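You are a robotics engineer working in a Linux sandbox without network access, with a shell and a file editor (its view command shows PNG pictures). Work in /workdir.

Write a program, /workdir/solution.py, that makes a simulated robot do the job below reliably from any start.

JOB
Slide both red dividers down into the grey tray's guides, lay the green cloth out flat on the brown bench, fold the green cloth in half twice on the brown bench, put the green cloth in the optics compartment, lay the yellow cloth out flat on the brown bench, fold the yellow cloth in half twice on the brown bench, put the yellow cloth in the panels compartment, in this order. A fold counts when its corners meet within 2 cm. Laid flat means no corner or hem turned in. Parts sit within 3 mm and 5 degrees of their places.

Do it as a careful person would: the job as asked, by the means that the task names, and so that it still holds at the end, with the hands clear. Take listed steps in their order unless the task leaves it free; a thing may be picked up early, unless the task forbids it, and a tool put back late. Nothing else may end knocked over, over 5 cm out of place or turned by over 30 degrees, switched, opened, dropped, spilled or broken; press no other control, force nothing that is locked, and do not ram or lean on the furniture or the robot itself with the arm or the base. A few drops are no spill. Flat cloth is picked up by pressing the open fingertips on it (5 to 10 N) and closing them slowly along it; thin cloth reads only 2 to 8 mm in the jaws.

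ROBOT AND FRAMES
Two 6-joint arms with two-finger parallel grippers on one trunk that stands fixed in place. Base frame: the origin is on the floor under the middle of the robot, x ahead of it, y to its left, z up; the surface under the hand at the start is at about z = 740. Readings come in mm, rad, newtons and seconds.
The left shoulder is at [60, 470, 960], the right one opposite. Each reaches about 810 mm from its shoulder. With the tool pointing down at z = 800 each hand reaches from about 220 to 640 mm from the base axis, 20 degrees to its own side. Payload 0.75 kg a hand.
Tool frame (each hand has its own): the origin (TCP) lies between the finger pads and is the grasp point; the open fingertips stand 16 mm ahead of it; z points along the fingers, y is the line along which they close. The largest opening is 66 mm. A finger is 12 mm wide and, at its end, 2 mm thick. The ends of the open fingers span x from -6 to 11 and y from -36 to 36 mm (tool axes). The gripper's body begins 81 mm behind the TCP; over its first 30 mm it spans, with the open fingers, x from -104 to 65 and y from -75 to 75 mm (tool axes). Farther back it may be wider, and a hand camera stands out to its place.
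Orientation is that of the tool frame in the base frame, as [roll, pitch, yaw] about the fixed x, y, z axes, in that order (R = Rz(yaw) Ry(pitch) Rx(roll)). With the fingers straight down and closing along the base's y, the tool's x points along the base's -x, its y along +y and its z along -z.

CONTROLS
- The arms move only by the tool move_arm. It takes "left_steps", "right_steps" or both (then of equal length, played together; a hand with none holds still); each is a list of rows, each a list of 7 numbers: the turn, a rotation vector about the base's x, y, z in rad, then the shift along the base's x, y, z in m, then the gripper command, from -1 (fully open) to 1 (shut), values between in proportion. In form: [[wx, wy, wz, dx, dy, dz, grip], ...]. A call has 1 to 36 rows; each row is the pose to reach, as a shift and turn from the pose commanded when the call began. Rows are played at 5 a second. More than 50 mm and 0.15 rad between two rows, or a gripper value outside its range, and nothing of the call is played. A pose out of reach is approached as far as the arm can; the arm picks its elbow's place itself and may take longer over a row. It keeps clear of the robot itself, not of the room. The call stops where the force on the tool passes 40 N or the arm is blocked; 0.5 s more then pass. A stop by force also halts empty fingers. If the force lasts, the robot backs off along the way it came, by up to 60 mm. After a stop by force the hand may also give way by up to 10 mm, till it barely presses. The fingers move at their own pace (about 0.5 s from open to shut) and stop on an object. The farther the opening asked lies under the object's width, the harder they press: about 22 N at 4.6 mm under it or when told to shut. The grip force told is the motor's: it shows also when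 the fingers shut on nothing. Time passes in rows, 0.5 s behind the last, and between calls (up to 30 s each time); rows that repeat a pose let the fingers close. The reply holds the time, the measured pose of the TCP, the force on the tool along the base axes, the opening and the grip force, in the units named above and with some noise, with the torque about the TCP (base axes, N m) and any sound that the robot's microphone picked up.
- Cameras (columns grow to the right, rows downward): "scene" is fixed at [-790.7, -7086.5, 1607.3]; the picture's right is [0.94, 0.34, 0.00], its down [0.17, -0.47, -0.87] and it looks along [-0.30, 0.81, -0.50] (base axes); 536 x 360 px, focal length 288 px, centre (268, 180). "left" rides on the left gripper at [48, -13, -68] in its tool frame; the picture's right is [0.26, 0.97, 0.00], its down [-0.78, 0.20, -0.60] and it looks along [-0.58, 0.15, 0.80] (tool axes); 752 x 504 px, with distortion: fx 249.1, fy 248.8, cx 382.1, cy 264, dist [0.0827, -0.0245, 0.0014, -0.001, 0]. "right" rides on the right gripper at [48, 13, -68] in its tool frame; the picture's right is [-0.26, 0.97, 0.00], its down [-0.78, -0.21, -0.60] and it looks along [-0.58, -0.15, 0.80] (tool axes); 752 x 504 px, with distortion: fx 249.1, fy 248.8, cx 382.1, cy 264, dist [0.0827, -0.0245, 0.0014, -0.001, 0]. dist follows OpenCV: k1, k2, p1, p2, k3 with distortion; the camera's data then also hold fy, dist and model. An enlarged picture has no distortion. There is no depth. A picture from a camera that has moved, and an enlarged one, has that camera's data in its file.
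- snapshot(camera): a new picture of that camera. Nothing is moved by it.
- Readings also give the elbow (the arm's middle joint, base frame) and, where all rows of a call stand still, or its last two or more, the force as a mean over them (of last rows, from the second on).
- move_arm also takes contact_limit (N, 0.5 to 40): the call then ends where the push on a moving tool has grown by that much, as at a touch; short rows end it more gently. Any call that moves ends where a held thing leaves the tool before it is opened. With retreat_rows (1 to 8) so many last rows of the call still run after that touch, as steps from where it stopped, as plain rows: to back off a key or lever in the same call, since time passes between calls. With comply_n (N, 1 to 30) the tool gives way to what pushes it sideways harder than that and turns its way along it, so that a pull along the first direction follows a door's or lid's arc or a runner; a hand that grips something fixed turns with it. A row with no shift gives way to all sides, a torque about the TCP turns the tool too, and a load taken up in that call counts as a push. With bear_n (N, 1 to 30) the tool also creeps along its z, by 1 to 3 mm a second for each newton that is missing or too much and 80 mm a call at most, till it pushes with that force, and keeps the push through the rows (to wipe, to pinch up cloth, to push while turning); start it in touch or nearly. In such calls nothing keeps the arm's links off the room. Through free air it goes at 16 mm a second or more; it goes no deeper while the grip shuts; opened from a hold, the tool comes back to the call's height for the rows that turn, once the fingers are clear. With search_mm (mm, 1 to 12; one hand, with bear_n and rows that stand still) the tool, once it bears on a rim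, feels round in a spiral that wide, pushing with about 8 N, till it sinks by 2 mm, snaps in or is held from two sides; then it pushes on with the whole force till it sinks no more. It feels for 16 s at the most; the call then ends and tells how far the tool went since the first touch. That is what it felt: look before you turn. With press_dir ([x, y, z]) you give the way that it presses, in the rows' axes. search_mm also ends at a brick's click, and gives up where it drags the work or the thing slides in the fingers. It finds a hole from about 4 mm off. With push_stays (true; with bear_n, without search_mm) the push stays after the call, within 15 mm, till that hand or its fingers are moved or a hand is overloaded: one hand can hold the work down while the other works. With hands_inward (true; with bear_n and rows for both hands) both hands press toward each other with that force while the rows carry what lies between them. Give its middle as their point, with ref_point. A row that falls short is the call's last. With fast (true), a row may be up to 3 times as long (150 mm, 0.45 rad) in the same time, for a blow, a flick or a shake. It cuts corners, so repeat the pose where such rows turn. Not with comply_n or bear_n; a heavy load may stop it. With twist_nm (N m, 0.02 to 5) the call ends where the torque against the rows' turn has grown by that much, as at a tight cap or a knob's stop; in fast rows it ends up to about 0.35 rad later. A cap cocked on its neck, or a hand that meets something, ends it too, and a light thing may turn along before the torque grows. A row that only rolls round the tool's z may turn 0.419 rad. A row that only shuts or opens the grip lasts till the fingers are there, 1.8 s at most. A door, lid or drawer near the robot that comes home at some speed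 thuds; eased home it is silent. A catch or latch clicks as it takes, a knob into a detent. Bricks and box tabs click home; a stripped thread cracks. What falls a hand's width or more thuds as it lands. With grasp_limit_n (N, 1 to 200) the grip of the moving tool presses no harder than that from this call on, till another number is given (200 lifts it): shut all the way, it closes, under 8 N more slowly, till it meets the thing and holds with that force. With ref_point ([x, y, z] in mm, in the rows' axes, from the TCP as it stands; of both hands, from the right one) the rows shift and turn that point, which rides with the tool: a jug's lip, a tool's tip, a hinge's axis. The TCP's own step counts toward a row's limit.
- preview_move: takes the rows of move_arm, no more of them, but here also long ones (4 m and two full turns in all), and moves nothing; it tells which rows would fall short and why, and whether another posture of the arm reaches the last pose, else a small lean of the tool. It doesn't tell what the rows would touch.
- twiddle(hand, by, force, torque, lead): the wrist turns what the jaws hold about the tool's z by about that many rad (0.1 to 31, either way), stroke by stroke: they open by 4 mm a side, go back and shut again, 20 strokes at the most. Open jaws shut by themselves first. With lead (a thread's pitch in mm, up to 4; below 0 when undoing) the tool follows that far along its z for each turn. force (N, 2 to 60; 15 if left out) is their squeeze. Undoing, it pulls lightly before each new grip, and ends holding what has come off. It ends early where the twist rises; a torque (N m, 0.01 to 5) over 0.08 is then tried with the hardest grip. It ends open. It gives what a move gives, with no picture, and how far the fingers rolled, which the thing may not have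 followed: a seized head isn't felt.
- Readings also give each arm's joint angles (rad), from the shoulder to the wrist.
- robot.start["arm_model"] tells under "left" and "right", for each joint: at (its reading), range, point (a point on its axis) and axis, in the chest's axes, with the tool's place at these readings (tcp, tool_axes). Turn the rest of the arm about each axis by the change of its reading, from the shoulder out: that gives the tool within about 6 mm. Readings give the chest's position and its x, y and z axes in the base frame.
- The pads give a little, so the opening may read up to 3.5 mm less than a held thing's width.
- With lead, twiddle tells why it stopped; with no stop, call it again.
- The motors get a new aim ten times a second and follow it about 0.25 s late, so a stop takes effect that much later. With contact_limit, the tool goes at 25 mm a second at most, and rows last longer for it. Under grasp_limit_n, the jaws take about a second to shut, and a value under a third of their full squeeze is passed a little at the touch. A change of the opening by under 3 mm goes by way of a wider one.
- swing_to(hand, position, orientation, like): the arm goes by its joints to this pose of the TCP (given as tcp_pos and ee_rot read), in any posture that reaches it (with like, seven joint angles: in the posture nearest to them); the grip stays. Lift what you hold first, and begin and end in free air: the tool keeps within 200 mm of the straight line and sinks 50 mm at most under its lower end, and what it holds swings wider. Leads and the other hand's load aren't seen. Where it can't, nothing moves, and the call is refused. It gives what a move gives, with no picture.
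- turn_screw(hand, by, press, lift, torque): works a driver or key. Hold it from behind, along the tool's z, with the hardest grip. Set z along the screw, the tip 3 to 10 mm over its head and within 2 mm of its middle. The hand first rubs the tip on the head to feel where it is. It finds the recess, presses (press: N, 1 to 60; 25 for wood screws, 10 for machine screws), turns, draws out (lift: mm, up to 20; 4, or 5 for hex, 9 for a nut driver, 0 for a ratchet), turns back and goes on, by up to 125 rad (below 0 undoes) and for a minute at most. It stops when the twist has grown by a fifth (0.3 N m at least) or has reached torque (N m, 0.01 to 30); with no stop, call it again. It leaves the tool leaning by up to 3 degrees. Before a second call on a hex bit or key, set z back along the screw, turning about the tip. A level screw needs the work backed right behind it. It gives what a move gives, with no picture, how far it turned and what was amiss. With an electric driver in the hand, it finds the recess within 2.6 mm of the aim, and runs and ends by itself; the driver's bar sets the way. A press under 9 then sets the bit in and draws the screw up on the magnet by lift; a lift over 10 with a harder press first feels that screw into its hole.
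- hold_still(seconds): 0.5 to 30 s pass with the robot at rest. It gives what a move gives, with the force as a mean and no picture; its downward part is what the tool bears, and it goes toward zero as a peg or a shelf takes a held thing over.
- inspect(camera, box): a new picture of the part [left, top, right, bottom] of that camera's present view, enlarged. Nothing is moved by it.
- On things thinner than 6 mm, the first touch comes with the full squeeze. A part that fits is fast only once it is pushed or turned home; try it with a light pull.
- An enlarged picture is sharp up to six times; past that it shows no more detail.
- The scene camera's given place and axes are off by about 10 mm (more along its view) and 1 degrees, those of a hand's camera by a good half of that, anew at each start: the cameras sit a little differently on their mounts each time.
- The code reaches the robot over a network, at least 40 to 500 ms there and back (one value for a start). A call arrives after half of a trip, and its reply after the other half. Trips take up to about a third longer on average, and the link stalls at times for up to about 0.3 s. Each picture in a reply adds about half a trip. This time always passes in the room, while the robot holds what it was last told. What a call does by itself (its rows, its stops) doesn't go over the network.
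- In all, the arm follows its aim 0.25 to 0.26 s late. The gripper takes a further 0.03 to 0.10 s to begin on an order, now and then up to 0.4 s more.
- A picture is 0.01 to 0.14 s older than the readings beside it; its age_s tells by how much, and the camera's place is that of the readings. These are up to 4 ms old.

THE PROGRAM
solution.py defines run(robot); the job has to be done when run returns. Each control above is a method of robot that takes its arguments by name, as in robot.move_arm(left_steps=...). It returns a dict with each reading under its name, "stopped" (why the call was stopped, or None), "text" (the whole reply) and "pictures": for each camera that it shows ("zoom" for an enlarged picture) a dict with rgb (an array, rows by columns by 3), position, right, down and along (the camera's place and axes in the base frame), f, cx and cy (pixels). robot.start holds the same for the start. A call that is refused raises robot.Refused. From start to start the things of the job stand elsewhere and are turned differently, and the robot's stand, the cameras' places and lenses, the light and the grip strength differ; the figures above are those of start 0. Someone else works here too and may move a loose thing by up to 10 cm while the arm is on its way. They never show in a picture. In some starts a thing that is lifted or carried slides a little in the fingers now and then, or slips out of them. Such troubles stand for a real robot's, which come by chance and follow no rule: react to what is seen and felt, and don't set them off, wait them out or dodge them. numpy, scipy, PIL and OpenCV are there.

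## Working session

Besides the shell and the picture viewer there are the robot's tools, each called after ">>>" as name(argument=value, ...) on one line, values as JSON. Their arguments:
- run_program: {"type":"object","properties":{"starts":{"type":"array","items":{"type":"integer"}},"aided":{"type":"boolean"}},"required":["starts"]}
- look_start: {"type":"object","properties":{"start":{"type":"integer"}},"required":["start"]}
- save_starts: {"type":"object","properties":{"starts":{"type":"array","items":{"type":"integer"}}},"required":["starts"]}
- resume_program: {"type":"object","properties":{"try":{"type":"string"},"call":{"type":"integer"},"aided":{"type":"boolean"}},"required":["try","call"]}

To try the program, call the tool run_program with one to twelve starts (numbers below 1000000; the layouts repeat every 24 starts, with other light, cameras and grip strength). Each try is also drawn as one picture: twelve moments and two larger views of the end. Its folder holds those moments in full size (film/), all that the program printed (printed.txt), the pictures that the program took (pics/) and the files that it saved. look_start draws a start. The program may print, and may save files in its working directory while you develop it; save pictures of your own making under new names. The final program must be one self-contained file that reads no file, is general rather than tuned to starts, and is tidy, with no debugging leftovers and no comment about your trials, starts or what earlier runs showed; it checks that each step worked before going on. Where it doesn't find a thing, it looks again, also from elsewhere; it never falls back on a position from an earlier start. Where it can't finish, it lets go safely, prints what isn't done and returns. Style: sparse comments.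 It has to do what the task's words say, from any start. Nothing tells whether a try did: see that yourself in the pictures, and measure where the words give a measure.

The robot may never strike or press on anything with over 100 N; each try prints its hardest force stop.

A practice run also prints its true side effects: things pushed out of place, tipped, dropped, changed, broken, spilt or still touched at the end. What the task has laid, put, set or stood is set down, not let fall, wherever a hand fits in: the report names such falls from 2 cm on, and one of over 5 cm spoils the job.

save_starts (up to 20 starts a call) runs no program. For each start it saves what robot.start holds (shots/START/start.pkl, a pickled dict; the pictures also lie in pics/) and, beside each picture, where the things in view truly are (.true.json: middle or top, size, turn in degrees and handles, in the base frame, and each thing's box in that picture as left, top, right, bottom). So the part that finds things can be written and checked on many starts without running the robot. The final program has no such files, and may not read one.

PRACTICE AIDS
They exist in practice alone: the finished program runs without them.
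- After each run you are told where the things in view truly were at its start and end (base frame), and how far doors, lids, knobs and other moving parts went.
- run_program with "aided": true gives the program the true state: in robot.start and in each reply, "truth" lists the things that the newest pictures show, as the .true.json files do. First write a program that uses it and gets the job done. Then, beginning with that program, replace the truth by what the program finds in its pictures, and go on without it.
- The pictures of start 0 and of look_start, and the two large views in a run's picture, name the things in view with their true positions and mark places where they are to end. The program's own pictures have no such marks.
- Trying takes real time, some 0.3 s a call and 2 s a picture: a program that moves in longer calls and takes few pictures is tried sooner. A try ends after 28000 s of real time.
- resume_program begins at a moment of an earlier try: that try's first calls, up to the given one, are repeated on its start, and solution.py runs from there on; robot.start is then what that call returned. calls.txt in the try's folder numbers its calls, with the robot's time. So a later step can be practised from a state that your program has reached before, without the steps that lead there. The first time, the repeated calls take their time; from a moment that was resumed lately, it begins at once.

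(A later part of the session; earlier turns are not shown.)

```bash
cd /workdir; cat src/p9_cloth.py src/pb_run.py
```

```text
MOST_TUCKS = 6


class Spreader:
    """Finds one cloth and brings it to lie flat in front of the robot."""

    def __init__(self, cell, colour, views):
        self.cell, self.colour, self.hands = cell, colour, Hands(cell)
        self.edge = cell.scene.bench.corners()[:, 0].min()
        self.random = np.random.default_rng(0)
        # Where the hands last let go, and how likely it was a corner that they held.
        self.marks, self.by_hem = [], False
        self.best, self.stale, self.missed, self.touches, self.tucks = 0.0, 0, 0, [], 0
        self.locate(views)

    def locate(self, views):
        scene = self.cell.scene
        self.where = Sheet(views, self.colour, scene.tray, scene.bench.centre, reach=(400, 650), cell=4, height=10).centre

    def beside_tray(self, width):
        """The y nearest to the robot's middle at which something this wide lies clear of the tray."""
        return max(self.cell.scene.tray.corners()[:, 1].max() + 25 + width / 2, 0)

    @property
    def place(self):
        """The middle of the flat cloth."""
        return vec(max(self.edge + 13, 280) + CLOTH_SIDE / 2, self.beside_tray(CLOTH_SIDE))

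    def look(self, reach=230):
        """The cloth as both cameras see it from above."""
        cell = self.cell
        for attempt in range(4):
            cell.go({arm: (*cell.viewpoint(arm, raised(self.where)), MAX_OPENING) for arm in cell.arms}, rest=1)
            views = [cell.snap(arm, ring(self.where, reach) if reach < 400 else None) for arm in cell.arms]
            try:
                sheet = Sheet(views, self.colour, cell.scene.tray, self.where)
            except Failure:
                self.locate(cell.look_round())
            else:
                inside = norm(sheet.outline - self.where).max() < reach + 10
                self.where = sheet.centre
                if inside or sheet.sure.mean() > 0.97 or attempt > 1:
                    trace_sheet(self, sheet)  #dbg
                    return sheet
            reach = 400
        raise Failure(f"the {self.colour} cloth isn't in sight")

    def rated_tips(self, sheet):
        """The tips. What hung lowest is a corner, and now lies farthest from where the hands let go."""
        first = []
        if self.marks:
            offsets, span = sheet.outline - self.marks[0][0], self.marks[-1][0] - self.marks[0][0]
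            first = [np.argmax(np.abs(offsets @ across(span)) if span.any() else norm(offsets))]
        tips = sheet.tips(*first)
        for xy, trust in self.marks:
            tip = min(tips, key=lambda tip: norm(tip.xy - xy))
            if norm(tip.xy - xy) < 75:
                tip.trust, tip.held = max(0.8 * trust, 0.2) * np.interp(tip.angle, [1.8, 2.4], [1, 0.5]), True
        if first and not tips[0].held:
            tips[0].trust = np.interp(tips[0].angle, [1.9, 2.5], [1, 0.5])
        return tips[:7]

    def choose_pair(self, sheet, least, doubt):
        """Grips at the two tips that are most likely the ends of one hem, or None."""
        options, doubled = [], sheet.cover < 0.58
        for a, b in permutations(self.rated_tips(sheet), 2):
            length, stray = norm(b.xy - a.xy), sheet.waviness(a, b)
            # A square corner of a doubled cloth may be two corners.
            grips = [(top_grip if doubled and tip.angle > 1.25 and not tip.held else tip_grip)(tip) for tip in (a, b)]
            worth = a.trust * b.trust * np.interp(length, [140, 200, 245, 280, 310], [0.3, 0.7, 1, 1, 0.6])
            flaws = stray / 30 + abs(length - CLOTH_SIDE) / 40 + np.maximum(vec(a.angle, b.angle) - 1.75, 0).sum()
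            if a.held and b.held and doubled:
                worth *= 0.3
            elif flaws < 2 and doubled:
                worth += (2 - flaws) * max(a.trust, b.trust) / 2
            elif flaws < 2 and min(a.angle, b.angle) > 1.0:
                # An edge that didn't lay the cloth flat may be a fold.
                tried = a.held and b.held and self.by_hem and self.stale
                options.append(((worth + 2 - flaws) * (0.45 if tried else 1), hem_grips(sheet, a.index, b.index)))
            options.append((worth, grips))
        options = [(worth * np.exp(doubt * self.random.normal()), grips) for worth, grips in options
                   if worth > least and norm(grips[0].xy - grips[1].xy) > 135]
        for worth, grips in sorted(options, key=lambda option: -option[0])[:10]:
            choices = [dict(zip(self.cell.arms, order)) for order in (grips, grips[::-1])
                       if unit(order[0].xy - order[1].xy)[1] > -0.35]
            plans = [(plan[0], choice) for choice in choices for plan in [self.hands.plan(choice)] if plan]
            trace("pair" if plans else "no way", worth, [(g.xy.round().tolist(), g.opening, round(float(g.trust), 2)) for g in grips])  #dbg
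            if plans:
                return min(plans, key=lambda plan: plan[0])[1]
        return None

    def lay(self, grips, sheet, turn_over):
        """Lifts the cloth with both hands and lays it down; one held by a hem keeps its face, or is turned over."""
        cell, hands = self.cell, self.hands
        left, right = (grips[arm] for arm in cell.arms)
        by_hem = left.scoops
        outward = vec(-1 if by_hem and (left.jaw @ across(left.xy - right.xy) > 0) != turn_over else 1, 0)
        hands.take(grips, sheet if by_hem else None)
        trace_cloth(self, "took")  #dbg
        self.marks = []
        yaws = hands.lift_pair(raised((LIFTED_X, self.place[1]), 300))
        hands.check_hold(grips)
        if by_hem:
            yaws = {arm: -arm.side * np.pi / 2 for arm in yaws}
        hands.stretch(CLOTH_SIDE - 2 * CORNER_INSET if by_hem else 1.35 * CLOTH_SIDE)
        hands.check_hold(grips)
        span = norm(cell.left.tip - cell.right.tip)
        y = self.beside_tray(span + (2 * CORNER_INSET if by_hem else 70))
        x = self.place[0] + outward[0] * (CLOTH_SIDE / 2 - HEM_DEPTH + 2) if by_hem \
            else max(self.edge, 255) + np.interp(span, [160, 220], [215, 245])
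        if outward[0] > 0:
            hands.drape(y, self.edge, x, yaws)
        else:
            hands.fling(y, x, yaws)
        trace_cloth(self, f"laid {outward[0]}")  #dbg
        self.check_laid()
        self.marks = [(arm.tip[:2], grips[arm].trust) for arm in cell.arms]
        self.where, self.by_hem = (cell.left.tip + cell.right.tip)[:2] / 2 - 105 * outward, by_hem
        hands.release(cell.arms, outward, 12)

    def check_laid(self):
        """A cloth that one hand has lost on the way may hang over the edge; the other one draws it in."""
        holding = [arm for arm in self.cell.arms if self.hands.holds(arm)]
        if len(holding) == 1:
            self.draw_out(holding[0])
            raise Failure("a hand has lost the cloth")

    def lift_by_tip(self, sheet, arms, missed=0):
        """Takes a tip with one hand, or a heap by its middle, and lifts the cloth clear of the bench."""
        tray = self.cell.scene.tray
        tips = sorted(self.rated_tips(sheet), key=lambda tip: -tip.trust * norm(tip.xy - sheet.centre) * self.random.uniform(1, 1.3))
        grips = [(top_grip if missed % 2 or tip.angle > 1.3 else tip_grip)(tip) for tip in tips]
        spots = [sheet.centre] + [(sheet.centre + tip.xy) / 2 for tip in tips]
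        if tray.clearance(sheet.centre) < 30:
            spots = sorted(sheet.points[::7], key=lambda xy: norm(compartments(tray) - xy).min())[:1] + spots
        heap = [Grip(xy, vec(0, 1), 60, 0.3) for xy in spots]
        for arm, grip in product(arms, heap + grips if missed > 1 or tray.clearance(sheet.centre) < 0 else grips + heap):
            in_tray = tray.clearance(grip.xy) < 0
            if (not in_tray or norm(compartments(tray) - grip.xy).min() < 40) and self.hands.plan({arm: grip}):
                break
        else:
            raise Failure(f"the {self.colour} cloth is out of reach")
        self.hands.take({arm: grip}, floor=in_tray * (TRAY_FLOOR - BENCH_Z))
        self.marks = []
        inward = arm.shoulder[:2] + direction(arm.bearing(arm.tip)) * np.clip(norm((arm.tip - arm.shoulder)[:2]), 330, 560)
        inward[0] = max(inward[0], self.edge + 90)
        self.cell.move({arm: [self.hands.held_pose(arm, raised(arm.tip, 170), *yaw_and_lean(arm.pose[1])),
                              self.hands.held_pose(arm, raised(inward, 365), arm.bearing(arm.tip))]}, step=30)
        self.hands.check_hold([arm])
        return arm, grip.trust

    def draw_out(self, arm, trust=0.3):
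        """Lays the cloth that hangs from this hand out in a line that both hands reach."""
        cell, hands, way = self.cell, self.hands, vec(0, arm.side)
        start = vec(self.place[0] - 5, self.beside_tray(200) - 85 if arm is cell.left else 100)
        top, room = raised(start, 365), np.inf if arm is cell.left else start[1] - cell.scene.tray.corners()[:, 1].max() - 50
        cell.move({arm: [hands.held_pose(arm, raised(arm.tip, 365), arm.bearing(arm.tip)), hands.held_pose(arm, top, arm.bearing(top))],
                   cell.other(arm): [(*cell.viewpoint(cell.other(arm), raised(start, 110), height=300, back=350), MAX_OPENING)]},
                  step=30, rest=3)
        hands.check_hold([arm])
        length = np.clip(hang_length(cell.snap(cell.other(arm)), self.colour, arm.tip), 170, 360)
        trace("hang", length, true_cloth(self.colour) and I(arm.tip[2] - true_cloth(self.colour)[0][:, 2]))  #dbg
        path = [(0, min(length + 15, 365)), (25, length - 20), (0.6 * length, 0.42 * length), (length, 30), (length + 25, 8)]
        cell.move({arm: [hands.held_pose(arm, raised(start + way * min(far, room), height), arm.bearing(start), -0.4 * way * far / length)
                         for far, height in path]}, step=22, rest=1)
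        self.marks = [(arm.tip[:2], trust)]
        self.where = arm.tip[:2] - way * min(length, room) / 2
        hands.release([arm], way, 12)

    def make_room(self, other_cloth):
        """Moves this cloth out of the way of the work on the other one."""
        cell, arm = self.cell, self.cell.left
        zones = [Box(raised((self.place[0] + 100, self.beside_tray(400))), np.eye(3), [265, 195, 1]),
                 Box(raised(self.place + [-50, 140]), np.eye(3), [120, 200, 1])]
        for attempt in range(5):
            sheet = self.look()
            if min(zone.clearance(sheet.outline).min() for zone in zones) > 10 - 15 * attempt:
                return
            grid = Plan(cell.scene.bench.centre, (350, 600), 15).xy.reshape(-1, 2)
            grid = grid[np.abs(norm(grid - arm.shoulder[:2]) - 490) < 130]
            room = np.min([zone.clearance(grid) for zone in zones]
                          + [norm(grid - other_cloth) - 90, -cell.scene.bench.clearance(grid)], 0)
            goal = grid[np.argmax(np.minimum(room, 150) - 0.05 * norm(grid - self.place))]
            trace("park", goal, room.max())  #dbg
            try:
                self.lift_by_tip(sheet, [arm], attempt)
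                cell.move({arm: [self.hands.held_pose(arm, raised(goal, height), arm.bearing(goal))
                                 for height in (365, 365, 365, 200, 20)]}, step=22, rest=1)
                self.where = goal
            except Failure as failure:
                trace_failure(failure)  #dbg
            self.put_down()

    def lies_square(self, sheet):
        return sheet.cover > 0.94 and np.abs(sheet.measures()[1] - CLOTH_SIDE).max() < 13.5 \
            and norm(sheet.centre - self.place) < 28

    def touch_due(self, sheet):
        """What a cloth that lies square still needs before it is folded, or None."""
        corners, _, gaps = sheet.measures()
        skew = np.ptp(norm(corners[:2] - corners[2:]))
        for touch, flaw, limits in ((self.square_up, skew, (7, 11)), (self.smooth_corners, gaps.max(), (7.5, 11))):
            done = self.touches.count(touch)
            if done < len(limits) and flaw > limits[done]:
                return touch
        return None

    @property
    def leeway(self):
        """A corner that stays turned in however often the cloth is laid anew is caught in itself, and is put up with."""
        return 11.0 * (self.tucks > MOST_TUCKS)

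    def lies_flat(self, sheet):
        return self.lies_square(sheet) and not self.touch_due(sheet) and sheet.measures()[2].max() < 11 + self.leeway

    def smooth_corners(self, sheet):
        """Strokes out the corners that are turned in."""
        corners, _, gaps = sheet.measures()
        for pair in ((0, 3), (1, 2)):
            self.hands.smooth({arm: (corners[i], unit(corners[i] - sheet.centre)) for arm, i in zip(self.cell.arms, pair)
                               if gaps[i] > 6.5}, min(2.2 * gaps[list(pair)].max() + 16, 62))

    def square_up(self, sheet):
        """Draws the shorter diagonal out to the length of the other one."""
        corners = quadrangle(sheet.outline)
        diagonals = corners[:2] - corners[2:]
        short = norm(diagonals).argmin()
        way = unit(diagonals[short])
        self.hands.slide({arm: (corner - arm.side * 24 * way, arm.side * way * (np.ptp(norm(diagonals)) / 4 + 3))
                          for arm, corner in zip(self.cell.arms, corners[short::2])})

    def spread(self, sheet):
        """One step toward lying flat."""
        cell = self.cell
        touch = not self.missed and self.lies_square(sheet) and self.touch_due(sheet)
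        if touch:
            self.touches.append(touch)
            return touch(sheet)
        self.best, self.stale = (sheet.cover, 0) if sheet.cover > self.best + 0.03 else (self.best, self.stale + 1)
        # A corner that no stroke brings out is tucked under.
        tucked, self.touches = self.smooth_corners in self.touches, []
        self.tucks += tucked
        astray = cell.scene.bench.clearance(sheet.outline).max() > 15 or cell.scene.tray.clearance(sheet.centre) < 30
        grips = None
        if sheet.cover > 0.33 or self.marks and norm(sheet.outline - sheet.centre).max() > 115:
            least = 0.12 if self.stale < np.interp(sheet.cover, [0.52, 0.7], [4, 10]) else 0.9
            grips = self.choose_pair(sheet, least, 0.07 * self.stale + 0.3 * self.missed)
        if grips:
            return self.lay(grips, sheet, turn_over=tucked or self.stale % 3 == 2)
        arms = cell.arms if (sheet.centre[1] > -60) != (self.missed % 3 == 2) else cell.arms[::-1]
        self.draw_out(*self.lift_by_tip(sheet, arms, self.missed + astray))
        self.best = 0.0

    def put_down(self):
        """Lowers whatever the hands hold to the bench, and lets go."""
        cell, hands = self.cell, self.hands
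        holding = [arm for arm in cell.arms if hands.holds(arm)]
        with suppress(Failure):
            if len(holding) == 1 and holding[0].tip[2] > BENCH_Z + 150:
                return self.draw_out(holding[0])
        if holding:
            middle = np.mean([arm.tip for arm in holding], 0)
            shift = vec(max(self.edge + 0.6 * (middle[2] - BENCH_Z) - middle[0], 0), 0, 0)
            self.where = (middle + shift)[:2]
            with suppress(Failure):
                cell.move({arm: [hands.held_pose(arm, tip, *yaw_and_lean(arm.pose[1])) for tip in
                                 (arm.tip + shift, raised(arm.tip + shift, 14 + 40 * (cell.scene.tray.clearance(arm.tip) < 25)))]
                           for arm in holding}, step=22)
        cell.let_go()
CLOTHS = (("green", "OPTICS"), ("yellow", "PANELS"))


def lettering(ink):
    """A line of print, cut out and brought to a standard size and contrast."""
    left, top, width, height = cv2.boundingRect((ink > 0.5 * ink.max()).astype(np.uint8))
    line = cv2.resize(ink[top:top + height, left:left + width].astype(np.float32), (96, 20), interpolation=cv2.INTER_AREA)
    line = cv2.GaussianBlur(line, (0, 0), 1.2)
    return (line - line.mean()) / (line.std() + 1e-6)


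def label_likeness(view, tray, middle, words):
    """How much the label on a compartment's floor looks like each of the words."""
    offsets = Plan((0, 0), COMPARTMENT_HALF[::-1] - 12, 0.5).xy[..., ::-1] @ tray.R[:2, :2].T
    pixels = view.project(raised(middle + offsets, TRAY_FLOOR - BENCH_Z)).astype(np.float32)
    floor = cv2.remap(view.rgb.mean(2).astype(np.float32), pixels[..., 0], pixels[..., 1], cv2.INTER_LINEAR)
    paper = cv2.morphologyEx(floor, cv2.MORPH_CLOSE, disc(8))
    labels = blobs(shrunk(paper > (np.median(paper) + np.percentile(paper, 98)) / 2, 3), 3000)
    if not labels:
        return np.zeros(len(words))
    seen = lettering((paper - floor) * labels[0])
    printed = [lettering(cv2.putText(np.zeros((100, 400), np.uint8), word, (10, 70), cv2.FONT_HERSHEY_SIMPLEX, 2, 255, 8))
               for word in words]
    return vec(*(max((seen * line).mean(), (seen[::-1, ::-1] * line).mean()) for line in printed))


def read_labels(cell, words):
    """The index of each word's compartment."""
    for _ in range(3):
        near, far = (label_likeness(cell.look_at_compartment(middle), cell.scene.tray, middle, words)
                     for middle in compartments(cell.scene.tray))
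        lead = near[0] + far[1] - near[1] - far[0]
        trace("labels", near, far)  #dbg
        if abs(lead) > 0.15:
            return (0, 1) if lead > 0 else (1, 0)
        cell.look_into_tray()
    raise Failure("the compartments' labels can't be read")


def run(robot):
    cell = Cell(robot)
    left_to_do = ["both dividers into their guides"] + [f"the {colour} cloth into {word}" for colour, word in CLOTHS]
    try:
        views = cell.survey()
        trace_start(robot, cell)  #dbg
        DividerWork(cell, views).run()
        left_to_do.pop(0)
        places = read_labels(cell, [word for _, word in CLOTHS])
        cell.let_go()
        first, second = (ClothWork(cell, colour, views) for colour, _ in CLOTHS)
        second.make_room(first.where)
        for work, place in zip((first, second), places):
            work.run(place)
            left_to_do.pop(0)
    except (Failure, robot.Refused) as failure:
        trace_failure(failure)  #dbg
        print(f"Not done: {', '.join(left_to_do)} ({failure}).")
    with suppress(Failure, robot.Refused):
        cell.let_go()
```

```bash
cd /workdir; cat src/p7_sheet.py src/p4_cell.py; cat dev/seg.sh dev/sum.sh
```

```text
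CLOTH_SIDE = 262.0


class Tip:
    """A point that stands out of a silhouette."""

    def __init__(self, index, xy, outward, angle):
        self.index, self.xy, self.outward, self.angle, self.held = index, xy, outward, angle, False
        # Where a fold crosses a hem the outline is blunt; a corner is square or sharper.
        self.trust = 0.5 * np.clip((2.2 - angle) / 0.55, 0.1, 1)


class Sheet:
    """A cloth's silhouette on the bench, with its outline anticlockwise at every mm."""

    def __init__(self, views, colour, tray, centre, reach=380.0, cell=1.5, height=2.0):
        self.views, self.colour, self.plan = views, colour, Plan(centre, reach, cell)
        cloth, bare = np.zeros((2,) + self.plan.xy.shape[:2], bool)
        on_tray = tray.clearance(self.plan.xy) < 4
        for view in views:
            masks, laid = view.masks(), self.plan.lookup(view, height)
            cloth |= laid(masks[colour])
            bare |= laid(masks["wood"] & ~masks[colour]) | on_tray & laid(~masks[colour] & ~view.fingers(3))
        parts = blobs(opened(cloth & ~bare, 1), 300 / cell ** 2)
        if not parts:
            raise Failure(f"the {colour} cloth isn't in sight")
        self.mask = parts[0]
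        self.outline = evenly_spaced(self.plan.world(max(contours(self.mask, cv2.RETR_EXTERNAL), key=len)[::-1]))
        self.sure = sample(grown(bare, 5 / cell), self.plan.cells(self.outline))
        self.points = self.plan.xy[self.mask]
        self.centre, self.cover = self.points.mean(0), len(self.points) * (cell / CLOTH_SIDE) ** 2

    def tips(self, *first):
        """The outline's convex points: those of the indices given, then the sharpest first."""
        loop, tips = self.outline, []
        chords = [(np.roll(loop, span, 0) - loop, np.roll(loop, -span, 0) - loop) for span in (14, 28)]
        angles = np.mean([(heading(back) - heading(on)) % (2 * np.pi) for back, on in chords], 0)
        for i in [*first, *np.argsort(angles)]:
            if angles[i] > 2.5 and len(tips) > 2:
                break
            if all(abs(wrap(i - tip.index, len(loop))) > 35 for tip in tips):
                tips.append(Tip(i, loop[i], -unit(unit(chords[1][0][i]) + unit(chords[1][1][i])), angles[i]))
        return tips

    def waviness(self, a, b):
        """How far the outline strays from the straight line, from one tip on to another."""
        part = np.roll(self.outline, -a.index, 0)[:(b.index - a.index) % len(self.outline)]
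        return np.abs((part - a.xy) @ across(unit(b.xy - a.xy))).max()

    def measures(self):
        """The corners of its quadrangle, the sides' lengths, and how far the outline keeps off each corner."""
        corners = quadrangle(self.outline)
        return corners, norm(np.roll(corners, -1, 0) - corners), norm(self.outline[:, None] - corners).min(0)

    def recess(self, index):
        """How far the top layer falls short of a near corner of the folded cloth.

        The top layer is the smooth face that the shadows of its edges part from the layers below.
        """
        corners, view = quadrangle(self.outline), self.views[index - 1]
        outward = unit(unit(corners[index] - corners[[index - 1, index + 1]]).sum(0))
        plan = Plan(corners[index] - 65 * outward, 65, 0.6)
        pixels = view.project(raised(plan.xy, 3)).astype(np.float32)
        shade = cv2.remap(np.log(view.rgb.sum(2, dtype=np.float32) + 20), pixels[..., 0], pixels[..., 1], cv2.INTER_CUBIC)
        slope = np.hypot(*np.gradient(cv2.GaussianBlur(shade, (0, 0), 1.0), plan.cell))
        cloth = plan.lookup(view, 3)(view.masks()[self.colour])
        smooth = shrunk(cloth & (slope < max(0.025, 5 * np.median(slope[cloth]))), 4 / plan.cell)
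        if not smooth.any():
            return plan.cell * len(smooth)
        outer, top = (xy[np.argmax(xy @ outward)] for xy in (plan.xy[shrunk(cloth, 4 / plan.cell)], plan.xy[blobs(smooth)[0]]))
        return norm(outer - top - 2 * outward)

    def edge(self, index):
        """A point of the outline, and the way out of the cloth there."""
        before, point, after = self.outline[(index + np.array([-10, 0, 10])) % len(self.outline)]
        return point, across(unit(before - after))

    def rim_seen(self, view):
        """Where a view shows the cloth's edge against the bench."""
        masks = view.masks()
        pixels = np.vstack([np.zeros((0, 2))] + contours(masks[self.colour]))
        keep = sample(grown(masks["wood"] & ~masks[self.colour], 4) & ~view.fingers(5), pixels) & view.shows(pixels, 3)
        return view.on_plane(pixels[keep], 2.0)[:, :2]

    def motion_seen(self, views, xy, radius, spread, shift=(0.0, 0.0)):
        """How the outline round this point has moved, as a function of points, and how well it fits then."""
        points = np.vstack([self.rim_seen(view) for view in views])
        points = points[norm(points - xy - shift) < radius]
        points = points[np.unique(np.rint(points / 1.5), axis=0, return_index=True)[1]]
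        normals = across(unit(np.roll(self.outline, 3, 0) - np.roll(self.outline, -3, 0)))
        x = start = np.r_[shift, 0]

        def undone(y):
            return xy + (points - xy - y[:2]) @ rot_z(y[2])[:2, :2]

        for scale in (16, 8, 4, 2, 1.5) if len(points) > 15 else ():
            nearest = norm(undone(x)[:, None] - self.outline).argmin(1)
            x = robust_fit(lambda y: ((undone(y) - self.outline[nearest]) * normals[nearest]).sum(1), x, spread,
                           scale, start, 20 / len(points) * max(1, scale / 3) ** 2, steps=2)
        misfit = np.median(norm(undone(x) - self.outline[nearest])) if len(points) > 15 else np.inf
        trace("motion", x[:2], np.degrees(x[2]), misfit, len(points))  #dbg
        return lambda point: xy + x[:2] + rot_z(x[2])[:2, :2] @ (point - xy), misfit


def evenly_spaced(loop):
    loop = gaussian_filter1d(loop, 1.0, axis=0, mode="wrap")
    loop = np.vstack([loop, loop[:1]])
    way = np.r_[0, np.cumsum(norm(np.diff(loop, axis=0)))]
    at = np.arange(0, way[-1])
    return np.stack([np.interp(at, way, loop[:, 0]), np.interp(at, way, loop[:, 1])], 1)


def quadrangle(outline):
    """The corners of the four lines that follow an outline best: far left, near left, near right, far right."""
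    centre, yaw, half = rectangle(outline)
    if abs(yaw) > np.pi / 4:
        yaw, half = wrap(yaw, np.pi / 2), half[::-1]
    lines = []
    for k in range(4):
        normal = direction(yaw + k * np.pi / 2)
        along, out = (outline - centre) @ across(normal), (outline - centre) @ normal
        keep = (np.abs(along) < 0.85 * half[1 - k % 2]) & (out > 0.6 * half[k % 2])
        x = vec(half[k % 2], 0)
        for scale in (10, 4, 2):
            x = robust_fit(lambda y: out[keep] - y[0] - y[1] * along[keep], x, [50, 0.3], scale, prior=x)
        lines.append(np.r_[normal - x[1] * across(normal), x[0]])
    return np.array([centre + np.linalg.solve([a[:2], b[:2]], [a[2], b[2]]) for a, b in zip(lines, lines[1:] + lines[:1])])


def overshoot(outline, corners):
    """How far an outline stands out of a quadrangle."""
    return ((corners - outline[:, None]) * across(unit(np.roll(corners, -1, 0) - corners))).sum(2).max()


def hang_length(view, colour, top):
    """How far a cloth hangs below the point that holds it."""
    parts = blobs(view.masks()[colour], 60)
    if not parts:
        raise Failure(f"the {colour} cloth isn't in sight")
    rays, facing = view.rays(np.vstack(contours(parts[0]))) @ view.R.T, unit((top - view.p) * [1, 1, 0])
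    points = view.p + rays * ((top - view.p) @ facing / np.maximum(rays @ facing, 1e-3))[:, None]
    return top[2] - points[:, 2].min()
TRAVEL_HEIGHT = 110.0
OVERVIEWS = (0, 4, 7, 8)


def survey_pose(arm, x, y, z, yaw, lean):
    tip = vec(x, y * arm.side, z)
    bearing = arm.bearing(tip)
    return tip, tool_rotation(bearing + arm.side * yaw, lean * direction(bearing))


def compartments(tray):
    """The middles of the two large compartments, the nearer one first."""
    return tray.centre[:2] + np.outer([-1, 1], tray.R[:2, 0]) * np.sign(tray.R[0, 0]) * COMPARTMENT_OFFSET


class Cell(Motion):
    """The robot at its bench: looking, and getting about safely."""

    def __init__(self, robot):
        super().__init__(robot)
        self.scene = None

    def snap(self, arm, around=None):
        """A picture of the arm's camera; given points, only the part that holds them, enlarged."""
        box = None
        if around is not None:
            blank = View(self.robot.start["pictures"][arm.name], arm)
            blank.told = arm.read_p + arm.read_R @ arm.told_mount[0], arm.read_R @ arm.told_mount[1]
            blank.place()
            pixels, size = blank.project(around), np.array(blank.rgb.shape[1::-1])
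            zoom = np.clip((size / np.ptp(pixels, axis=0)).min(), 1, 5)
            corner = np.clip((pixels.min(0) + pixels.max(0) - size / zoom) / 2, 0, size - size / zoom)
            box = [int(c) for c in np.r_[corner, corner + size / zoom]] if zoom > 1.3 else None
        reply = self.robot.inspect(camera=arm.name, box=box) if box else self.robot.snapshot(camera=arm.name)
        if not box:
            arm.follow(reply["pictures"][arm.name])
        view = View(reply["pictures"]["zoom" if box else arm.name], arm)
        trace_view(view, reply, "zoom" if box else "snap")  #dbg
        return view

    def survey(self):
        """Looks round from several postures and fits the scene and the arms' errors."""
        views = []
        for shift in (0.0, 0.3):
            for x, y, z, yaw, lean in SURVEY_POSES:
                self.move({arm: [survey_pose(arm, x, y, z, yaw - shift, lean)] for arm in self.arms}, rest=1)
                views += [self.snap(arm) for arm in self.arms]
            try:
                self.scene = Scene(self.arms, views)
            except Failure as failure:
                print(failure)
                continue
            if self.scene.misfit < 0.0015 and self.scene.support > 0.6:
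                views = [view for i, view in enumerate(views[-2 * len(SURVEY_POSES):]) if i // 2 in OVERVIEWS]
                for view in views:
                    view.place()
                return views
        raise Failure("the bench and the tray couldn't be measured")

    def rest_pose(self, arm):
        tip = vec(330, 330 * arm.side, BENCH_Z + 240)
        return tip, tool_rotation(arm.bearing(tip))

    def park(self, arm):
        if norm(arm.tip - self.rest_pose(arm)[0]) > 30:
            self.go({arm: self.rest_pose(arm)})

    def route(self, arm, tip, R, *opening, height=TRAVEL_HEIGHT):
        """Waypoints that rise to a safe height, cross, and come down to the pose."""
        here, now = arm.pose
        path, level = [], BENCH_Z + height
        if norm(tip[:2] - here[:2]) > 40 or norm(rotvec(R @ now.T)) > 0.5:
            if here[2] < level - 10:
                path.append((raised(here, height), now))
            if tip[2] < level - 10:
                path.append((raised(tip, height), R, *opening))
        return path + [(tip, R, *opening)]

    def travel(self, goals, height, **options):
        """Moves the hands together, or one after the other where their ways cross."""
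        routes = {arm: self.route(arm, *goal, height=height) for arm, goal in goals.items()}
        plans = [routes] + [routes | {late: [late.pose] * len(routes[early]) + routes[late]}
                            for early, late in permutations(routes, 2)]
        for plan in plans[:-1]:
            with suppress(Failure):
                return self.move(plan, **options)
        return self.move(plans[-1], **options)

    def go(self, goals, height=TRAVEL_HEIGHT, **options):
        if not self.travel(goals, height, **options):
            trace("go stopped")  #dbg
            self.move({arm: [(arm.tip + [25 * (stand_gap(*arm.pose) < 20), 0, 30], arm.pose[1])] for arm in goals})
            if not self.travel(goals, height + 30, **options):
                raise Failure("an arm is blocked on its way")

    def viewpoint(self, arm, target, height=430.0, back=230.0):
        """A pose with the camera this high and about this far back, the target clear of the fingers."""
        sight = unit(vec(-0.27, 0.11 * arm.side, 0.96))
        for extra in range(0, 500, 20):
            way = direction(arm.bearing(target))
            eye = raised(target[:2] - way * (back + extra), height)
            pitch = np.arctan2(back + extra, eye[2] - target[2]) - np.arctan2(-sight[0], sight[2])
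            R = tool_rotation(heading(way), pitch * way) @ rot(vec(np.arcsin(sight[1]), 0, 0))
            tip = eye + R @ (TIP - arm.mount[0])
            if arm.ease(tip, R) > 0.3:
                return tip, R
            if norm(eye[:2] - arm.shoulder[:2]) < 330:
                break
        return self.rest_pose(arm)

    def let_go(self):
        """Opens both hands where they are and draws them up and back."""
        for arm in self.arms:
            if arm.opening < 25:
                self.set_opening({arm: 28}, rows=2)
        self.go({arm: (*self.rest_pose(arm), MAX_OPENING) for arm in self.arms})

    def look_round(self):
        """Pictures of the whole working part of the bench."""
        views = []
        for x, y, z, yaw, lean in (SURVEY_POSES[i] for i in OVERVIEWS):
            self.go({arm: survey_pose(arm, x, y, z, yaw, lean) + (MAX_OPENING,) for arm in self.arms}, rest=1)
            views += [self.snap(arm) for arm in self.arms]
        self.scene.track_tray(views, self.scene.sketch_tray(views))
        return views

    def look_into_tray(self):
        """Two pictures from over the tray's middle, facing either way across it."""
        arm, views = self.right, []
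        for _ in range(3):
            for way in sorted((1, -1), key=lambda way: way * (arm.pose[1][:, 0] @ self.scene.tray.R[:, 1])):
                facing = way * self.scene.tray.R[:2, 1]
                tip = raised(self.scene.tray.centre[:2] - 50 * facing - 13 * across(facing), 150)
                R = arm.reaching(tip, heading(facing), lean=-0.15 * facing)
                if R is None:
                    raise Failure("the tray is out of reach")
                self.go({arm: (tip, R, MAX_OPENING)}, rest=1)
                views.append(self.snap(arm))
            if self.scene.track_tray(views[-2:]) < 15:
                break
        return views[-2:]

    def look_at_compartment(self, middle):
        arm = self.right
        self.go({arm: (*self.viewpoint(arm, raised(middle), height=300, back=60), MAX_OPENING)}, rest=1)
        return self.snap(arm, ring(middle, 130))
#!/bin/bash
# seg.sh RUN from to [width]
awk -v a=$2 -v b=$3 '{ if (match($0,/ c[0-9]+ /)) n=substr($0,RSTART+2,RLENGTH-3)+0; if (n>=a && n<=b) print }' /workdir/runs/$1/out.txt | sed -e 's/np.float64(\([^)]*\))/\1/g' -e 's/^\[[0-9]*s \(c[0-9]*\) r[0-9]*\]/\1/' -e 's/, /,/g' | cut -c1-${4:-190}
#!/bin/bash
cd /workdir; for r in runs/$1_*; do echo "== $r $(grep -c 'look green' $r/out.txt) $(grep -c 'look yellow' $r/out.txt) $(tail -n 1 $r/out.txt | cut -d']' -f1)"; grep -E "${2:-RES|FAIL|CRASH|Error|Failure}" $r/out.txt | sed -e 's/np.float64(\([^)]*\))/\1/g' -e 's/ r[0-9]*\]/]/' -e 's/, /,/g' | cut -c1-${3:-150}; done
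```

```bash
cd /workdir; dev/seg.sh 106_start56 170 190 260 | head -60; cat dev/dbg.py | head -150
```

```text
c173 look green area 0.953 sure 1.00 sides [251. 254. 255. 261.] gaps [ 2.1 13.3  4.   5.5] [[533,163],[285,125],[302,-129],[555,-97]]
c173    truth [[300,-127,8],[555,-92,1],[533,167,7],[290,115,5]] 0.94 18.0
c176 slide [[-7,6],[7,-6]]
c177 slide [[0,-1],[6,-6]]
c178 slide [[1,-1],[0,-3]]
c183 look green area 1.008 sure 1.00 sides [258. 261. 264. 265.] gaps [ 0.3 11.4  1.6  6.2] [[533,158],[277,128],[302,-132],[564,-105]]
c183    truth [[303,-130,7],[565,-99,1],[535,163,7],[281,121,1]] 1.0 12.0
c183 FAIL row 1 steps farther than a row can; nothing moved < run spread smooth_corners smooth touch go travel move play send call _answer
import pickle as _pk, time as _tm, os as _os
np.set_printoptions(precision=2, suppress=True, linewidth=200)
_LOG = {"t": 0.0, "n": 0, "t0": _tm.time(), "pics": 0, "out": None, "truth": None}
def trace(*a):
    if _LOG["out"] is None: _LOG["out"] = open(_os.environ.get("TRACE", "out.txt"), "a")
    print(f"[{_LOG['t']:.0f}s c{_LOG['n']} r{_tm.time()-_LOG['t0']:.0f}]", *[round(float(x), 2) if isinstance(x, (float, np.floating)) else x for x in a], file=_LOG["out"], flush=True)
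def _rec(*a):
    with open("rec.pkl", "ab") as f: _pk.dump(a, f)
def trace_call(steps, options):
    _rec("call", steps, options)
def trace_reply(m, reply):
    _LOG["t"] = reply["time_s"]; _LOG["n"] += 1
    _rec("reply", {k: v for k, v in reply.items() if k != "pictures"})
    if reply["stopped"]: trace("STOP", reply["stopped"][:110])
    for line in reply["text"].splitlines():
        if "sound" in line or "heard" in line or "short" in line or "reach" in line: trace("TEXT", line[:200])
def trace_view(view, reply, tag):
    _LOG["n"] += 1; _LOG["pics"] += 1; _LOG["truth"] = reply.get("truth")
    view.id = _LOG["n"]
    _rec("view", _LOG["n"], tag, view.arm.name, dict(K=view.K, dist=view.dist, told=view.told, p=view.p, R=view.R, q=view.arm.q, width=view.width, mount=view.arm.mount), reply.get("truth"))
def truth(name):
    return [t for t in _LOG["truth"] or [] if t["name"] == name]
def trace_image(name, im):
    cv2.imwrite(f"d_{_LOG['n']:04d}_{name}.png", im)
def trace_box(view, *boxes):
    im = view.rgb[..., ::-1].copy()
    for box, col in zip(boxes[::-1], [(0, 255, 0), (255, 200, 0)]):
        c = box.corners()
        for i, j in box.outline(view.p):
            px = view.project(np.linspace(c[i], c[j], 20)); cv2.polylines(im, [np.rint(px * 16).astype(np.int32)], False, col, 1, cv2.LINE_AA, 4)
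    cv2.imwrite(f"d_{_LOG['n']:04d}_box.jpg", im)
def true_cloth(colour):
    t = truth(colour + ' cloth')
    return (np.array(t[0]['own_corners']) + _LOG.get('off', 0), t[0]['lies_open'], t[0]['top_z']) if t else None
def trace_truth(tag, colour):
    t = true_cloth(colour)
    trace(tag, *([(t[0] - [0, 0, 740]).round().astype(int).tolist(), t[1], t[2] - 740] if t else ['no truth']))
def trace_cloth(work, tag):
    if not _LOG.get('aided'): return
    c = work.cell
    arms = [a for a in c.arms if a.opening == 0] or c.arms
    c.snap(arms[0])
    trace_truth(tag + ' ' + ' '.join(f"{a.name[0]}{(a.tip - [0, 0, 740]).round().astype(int).tolist()}w{a.width}" for a in arms), work.colour)
def trace_sheet(work, sh):
    ims = []
    for v in sh.views:
        px = v.project(raised(sh.plan.xy, 2)).astype(np.float32)
        ims.append(cv2.remap(v.rgb[..., ::-1], px[..., 0], px[..., 1], cv2.INTER_LINEAR))
    im = np.max(ims, 0).copy()
    cv2.polylines(im, [np.rint(sh.plan.cells(sh.outline)).astype(np.int32)], True, (255, 255, 255), 1)
    for t in sh.tips()[:7]: cv2.circle(im, tuple(int(x) for x in sh.plan.cells(t.xy)), int(2 + 8 * t.trust), (0, 0, 255), 1)
    t = true_cloth(work.colour)
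    if t:
        for p in t[0]: cv2.drawMarker(im, tuple(int(x) for x in sh.plan.cells(p)), (255, 0, 0), cv2.MARKER_CROSS, 7, 1)
    cx, cy = np.clip(sh.plan.cells(sh.centre).astype(int), 150, im.shape[0] - 150)
    cv2.imwrite(f"d_{_LOG['n']:04d}_sheet.jpg", np.rot90(im[cy - 150:cy + 150, cx - 150:cx + 150][::-1], 1))
    try:
        q = quadrangle(sh.outline)
        trace(f"look {work.colour} area {sh.cover:.3f} sure {sh.sure.mean():.2f} sides", sh.measures()[1].round(), 'gaps', norm(sh.outline[:, None] - q).min(0).round(1), q.round().astype(int).tolist())
    except Exception as e: trace('look', sh.cover, repr(e))
    trace_truth('   truth', work.colour)
def trace_start(robot, c):
    b = [t for t in robot.start.get('truth', []) if t['name'] == 'brown bench']
    _LOG['aided'] = 'truth' in robot.start
    if b: _LOG['off'] = np.r_[c.scene.bench.centre[:2] - b[0]['top'][:2], 0]
    _pk.dump(({a.name: (a.errors, a.mount, a.told_mount) for a in c.arms}, [(b.centre, b.R, b.half) for b in (c.scene.bench, c.scene.tray)], _LOG.get('off')), open('state.pkl', 'wb'))
class _Proxy:
    def __init__(s, robot, start): s.r, s.start = robot, start
    def __getattr__(s, k): return getattr(s.r, k)
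def resumed(robot, base):
    st = int(base.split('start')[-1])
    c = Cell(_Proxy(robot, _pk.load(open(f'/workdir/shots/{st}/start.pkl', 'rb'))))
    arms, boxes, _LOG['off'] = _pk.load(open(f'/workdir/runs/{base}/state.pkl', 'rb'))
    _LOG['aided'] = True
    if _LOG['off'] is None: _LOG['off'] = 0
    for a in c.arms:
        a.errors, a.mount, a.told_mount = arms[a.name]; a.read(robot.start); a.aimed = a.fine_q
        a.opening = 0 if a.width < 14 else a.width
    c.scene = Scene.__new__(Scene); c.scene.bench, c.scene.tray = [Box(*b) for b in boxes]
    _pk.dump((arms, boxes, _LOG['off']), open('state.pkl', 'wb'))
    return c
def next_job():
    L = open('/workdir/dev/queue.txt').read().splitlines()
    open('/workdir/dev/queue.txt', 'w').write('\n'.join(L[1:]))
    return L[0]
def result(*a):
    print(_os.path.basename(_os.getcwd()), *a, file=open('/workdir/dev/results.txt', 'a'), flush=True)

def I(a): return np.rint(a).astype(int).tolist()
def spread_of(colour):
    t = true_cloth(colour)
    if t is None: return 'no truth'
    p = t[0]; d = norm(p[:, None] - p)
    return f"max {d.max():.0f} pairs {np.sort(d[np.triu_indices(4, 1)])[:2].round()} open {t[1]} top {t[2] - 740}"

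def trace_failure(f):
    import traceback
    trace("FAIL", f, '<', ' '.join(f"{x.name}" for x in traceback.extract_tb(f.__traceback__)[1:]))
def lay_variant(work, way, far, near): return way

def trace_miss(h, grips):
    for a in grips:
        if not h.holds(a): trace_image('miss', h.cell.snap(a).rgb[..., ::-1])
def work_on(c, colour, where):
    w = ClothWork.__new__(ClothWork)
    w.cell, w.colour, w.hands, w.edge, w.where, w.marks = c, colour, Hands(c), c.scene.bench.corners()[:, 0].min(), vec(*where), []
    w.by_hem = False; w.random = np.random.default_rng(0); w.best, w.stale, w.missed, w.touches = 0.0, 0, 0, []; w.tucks = SQ.get('tucks', 0)
    return w
def watch(c, arm, target, height=260, back=330):
    pose=c.viewpoint(arm, raised(target, 20), height=height, back=back); old=c.rest_pose
    c.rest_pose=lambda a: pose if a is arm else old(a)
    def shot(tag, where=target, r=110):
        pts=np.vstack([raised(np.array(where)[:2]+r*direction(np.arange(8)*np.pi/4),z) for z in (0,50)])
        trace_image('w'+tag, c.snap(arm, pts).rgb[..., ::-1])
    return shot

def trace_watch(work, tag, r=130):
    if not _LOG.get('watch'): return
    c = work.cell; arm = c.left if c.left.opening else c.right; p = c.other(arm).tip
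    pose = c.viewpoint(arm, p - 50 * UP, height=260, back=330)
    c.go({arm: pose}, rest=1)
    trace_image('w' + tag, c.snap(arm, np.vstack([raised(p[:2] + r * direction(np.arange(8) * np.pi / 4), z) for z in (0, p[2] - 740)])).rgb[..., ::-1])

def pairs_of(colour):
    t = true_cloth(colour)
    if t is None: return 'no truth'
    p = t[0]; o = np.argsort(-p[:, 1]); a, b = (p[sorted(k, key=lambda i: p[i, 2])] for k in (o[:2], o[2:]))
    return f"L{I(a[1] - a[0])} R{I(b[1] - b[0])}"

SQ = dict(inset=24, extra=6)
def flat_of(colour):
    t = true_cloth(colour)
    if t is None: return 'no truth'
    p = t[0]; return f"dt {norm(p[0] - p[2]) - norm(p[1] - p[3]):.0f} z {I(p[:, 2] - 740)} open {t[1]} top {t[2] - 740}"

def trace_close(work, sheet):
    c = work.cell; k = quadrangle(sheet.outline)[1]
    trace_image('close', c.snap(c.left, ring(k + [20, -20], 60)).rgb[..., ::-1])

def trace_both(work, tag):
    if not _LOG.get('aided') or not SQ.get('pics', 1): return
    for a in work.cell.arms: trace_image(tag + a.name[0], work.cell.snap(a).rgb[..., ::-1])

def layers_of(colour):
    t = true_cloth(colour)
    if t is None: return 'no truth'
    p = t[0][np.argsort(t[0][:, 2])]; return f"{I(p - p[0] * [1, 1, 0] - [0, 0, 740])} planar {norm((p[:, None] - p)[..., :2]).max():.0f}"

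DEADLINE = None
def trace_step():
```

```bash
cd /workdir; dev/seg.sh 106_start57 745 830 200 | head -120
```

```text
c746 look yellow area 0.752 sure 1.00 sides [223. 248. 229. 222.] gaps [47.7  7.1  3.8  1.3] [[620,79],[421,182],[328,-48],[542,-128]]
c746    truth [[435,188,1],[511,53,1],[541,-160,7],[329,-49,2]] 0.74 18.0
c746 pair 1.6 [([433.0,173.0],32.0,1.0),([343.0,-38.0],32.0,1.0)]
c748 motion [0.86 0.16] -0.12 0.57 69
c749 motion [-1.37 -0.83] -0.21 0.36 82
c754 closed [([-1.8,-0.7,2.8],2.0),([-7.5,4.1,2.0],1.6)]
c755 took [('l',1.8,-120,0.15),('r',1.6,69,0.15)]
c756 took l[452,163,16]w1.8 r[366,-50,15]w1.6 [[455,168,18],[511,53,1],[541,-160,6],[365,-53,14]] 0.66 28.0
c757 lifted 1 [-22. -99.  91.] 229.32 1.8 1.6
c757 pair_way 0 1
c760 STOP stopped in row 7 (right hand): the held thing left the tool; the commanded pose is now the measured one
c762 laid -1.0 l[311,115,9]w1.8 r[309,-115,7]w0.0 [[311,121,11],[538,133,1],[562,-121,1],[313,-107,1]] 0.9 18.0
c764 hang 284.8 [2,212,317,185]
c767 FAIL a hand has lost the cloth < spread lay check_laid
c771 look yellow area 0.371 sure 1.00 sides [131. 259. 174. 184.] gaps [ 6.6 17.6  9.3 31.3] [[483,150],[405,255],[370,-1],[543,-25]]
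c771    truth [[405,230,9],[393,17,1],[436,32,1],[375,11,10]] 0.37 36.0
c777 closed [([3.7,-2.3,7.6],3.2)]
c778 took [('l',3.1,-67,0.45)]
c781 hang 174.34 [192,97,59,96]
c790 look yellow area 0.406 sure 0.69 sides [211. 177. 339. 155.] gaps [37.8  4.4  0.8 22.1] [[426,681],[228,607],[252,432],[551,589]]
c790    truth [[313,485,145],[257,449,186],[286,469,215],[229,455,216]] 0.14 354.0
c790 no way 0.24 [([264.0,589.0],44,0.42),([267.0,413.0],38,0.5)]
c790 no way 0.21 [([471.0,608.0],44,0.5),([264.0,589.0],44,0.42)]
c790 no way 0.21 [([264.0,589.0],44,0.42),([471.0,608.0],44,0.5)]
c790 no way 0.17 [([267.0,413.0],38,0.5),([264.0,589.0],44,0.42)]
c790 no way 0.15 [([471.0,608.0],44,0.5),([267.0,413.0],38,0.5)]
c790 no way 0.15 [([267.0,413.0],38,0.5),([471.0,608.0],44,0.5)]
c790 no way 0.13 [([267.0,413.0],38,0.5),([502.0,587.0],44,0.39)]
c790 no way 0.13 [([502.0,587.0],44,0.39),([267.0,413.0],38,0.5)]
c794 closed [([-1.4,3.6,4.1],6.5)]
c795 took [('l',4.7,0,0.3)]
c798 hang 184.89 [210,144,-4,115]
c816 tray [ 525.71 -353.81  757.  ] 0.53 [ 28   2  37  40  21   2  34  20   1  34  43 110   3  12   1  22  10  32   3  53  18  12] 0.71 0.12 [([527.0,-360.0,757.0],-90.0)]
c819 look yellow area 0.688 sure 0.42 sides [179. 243. 281. 247.] gaps [15.1 31.  34.2  6.8] [[458,798],[279,801],[160,589],[439,552]]
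c819    truth [[196,559,134],[250,606,144],[255,585,231],[242,560,203]] 0.15 352.0
c819 no way 1.02 [([428.0,572.0],32.0,1.0),([447.0,771.0],32.0,1.0)]
c819 no way 0.25 [([352.0,788.0],38,0.5),([427.0,569.0],38,0.5)]
c819 no way 0.25 [([254.0,586.0],38,0.5),([445.0,772.0],38,0.5)]
c819 no way 0.25 [([427.0,569.0],38,0.5),([352.0,788.0],38,0.5)]
c819 no way 0.25 [([445.0,772.0],38,0.5),([254.0,586.0],38,0.5)]
c819 no way 0.24 [([352.0,788.0],38,0.5),([254.0,586.0],38,0.5)]
c819 no way 0.24 [([254.0,586.0],38,0.5),([352.0,788.0],38,0.5)]
c819 no way 0.21 [([427.0,569.0],38,0.5),([445.0,772.0],38,0.5)]
c819 no way 0.21 [([445.0,772.0],38,0.5),([427.0,569.0],38,0.5)]
c819 no way 0.13 [([254.0,586.0],38,0.5),([427.0,569.0],38,0.5)]
c819 FAIL the yellow cloth is out of reach < spread lift_by_tip
c829 look yellow area 0.649 sure 0.40 sides [253. 179. 223. 259.] gaps [30.2  8.4 30.7  3.2] [[156,810],[-59,944],[-154,792],[-16,616]]
c829    truth [[60,635,128],[18,696,137],[40,693,224],[49,672,197]] 0.15 346.0
c829 no way 1.71 [([121.0,773.0],32.0,1.0),([-61.0,925.0],32.0,1.0)]
c829 no way 0.41 [([-62.0,924.0],38,1.0),([118.0,769.0],38,0.4)]
c829 no way 0.4 [([12.0,682.0],38,0.5),([-62.0,924.0],38,1.0)]
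c829 no way 0.39 [([-8.0,623.0],38,0.5),([-62.0,924.0],38,1.0)]
c829 no way 0.38 [([-62.0,924.0],38,1.0),([-8.0,623.0],38,0.5)]
c829 no way 0.25 [([118.0,769.0],38,0.4),([-62.0,924.0],38,1.0)]
c829 no way 0.23 [([-8.0,623.0],38,0.5),([118.0,769.0],38,0.4)]
c829 no way 0.22 [([-62.0,924.0],38,1.0),([12.0,682.0],38,0.5)]
c829 no way 0.12 [([118.0,769.0],38,0.4),([-8.0,623.0],38,0.5)]
c829 FAIL the yellow cloth is out of reach < spread lift_by_tip
```

```bash
cd /workdir; ls runs/106_start57 | head -5; ls runs/106_start57/pics | awk -F_ '$1>=775 && $1<=830' | grep png | head -40; ls runs/106_start57/film; sed -n 775,800p runs/106_start57/calls.txt | cut -c1-200; cat dev/mont.py
```

```text
calls.txt
d_0030_box.jpg
d_0034_box.jpg
d_0036_box.jpg
d_0044_box.jpg
782_right.png
787_zoom.png
788_zoom.png
796_left.png
803_left.png
807_zoom.png
808_zoom.png
810_left.png
811_right.png
819_left.png
825_left.png
827_right.png
00_0s.png
01_52s.png
02_104s.png
03_175s.png
04_283s.png
05_455s.png
06_629s.png
07_822s.png
08_1017s.png
09_1253s.png
10_1546s.png
11_1834s.png
775 1589.4 s move_arm
776 1591.0 s move_arm
777 1604.1 s move_arm
778 1605.4 s move_arm
779 1608.8 s move_arm
780 1612.8 s move_arm
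781 1613.0 s snapshot
782 1618.4 s move_arm
783 1619.9 s move_arm
784 1622.5 s move_arm
785 1626.5 s move_arm
786 1626.7 s inspect
787 1627.1 s inspect
788 1629.9 s move_arm
789 1630.2 s snapshot
790 1630.5 s snapshot
791 1636.8 s move_arm
792 1638.2 s move_arm
793 1639.8 s move_arm
794 1650.1 s move_arm
795 1651.7 s move_arm
796 1654.8 s move_arm
797 1661.7 s move_arm
798 1662.0 s snapshot
799 1667.7 s move_arm
800 1669.3 s move_arm
import sys,glob,cv2,numpy as np,os
def mont(files,out='/tmp/a.png',cols=3,w=600):
    ims=[]
    for f in files:
        im=cv2.imread(f); h=int(w*504/752)
        k=min(w/im.shape[1],h/im.shape[0]); im=cv2.resize(im,None,fx=k,fy=k,interpolation=cv2.INTER_AREA)
        c=np.zeros((h,w,3),np.uint8); c[:min(h,im.shape[0]),:min(w,im.shape[1])]=im[:h,:w]
        cv2.putText(c,os.path.basename(f)[:-4],(4,16),0,0.5,(0,0,0),3); cv2.putText(c,os.path.basename(f)[:-4],(4,16),0,0.5,(255,255,255),1); ims.append(c)
    while len(ims)%cols: ims.append(np.zeros_like(ims[0]))
    cv2.imwrite(out,np.vstack([np.hstack(ims[i:i+cols]) for i in range(0,len(ims),cols)]))
if __name__=='__main__':
    cols=int(sys.argv[1]); w=int(sys.argv[2]); mont(sys.argv[3:],cols=cols,w=w)
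```

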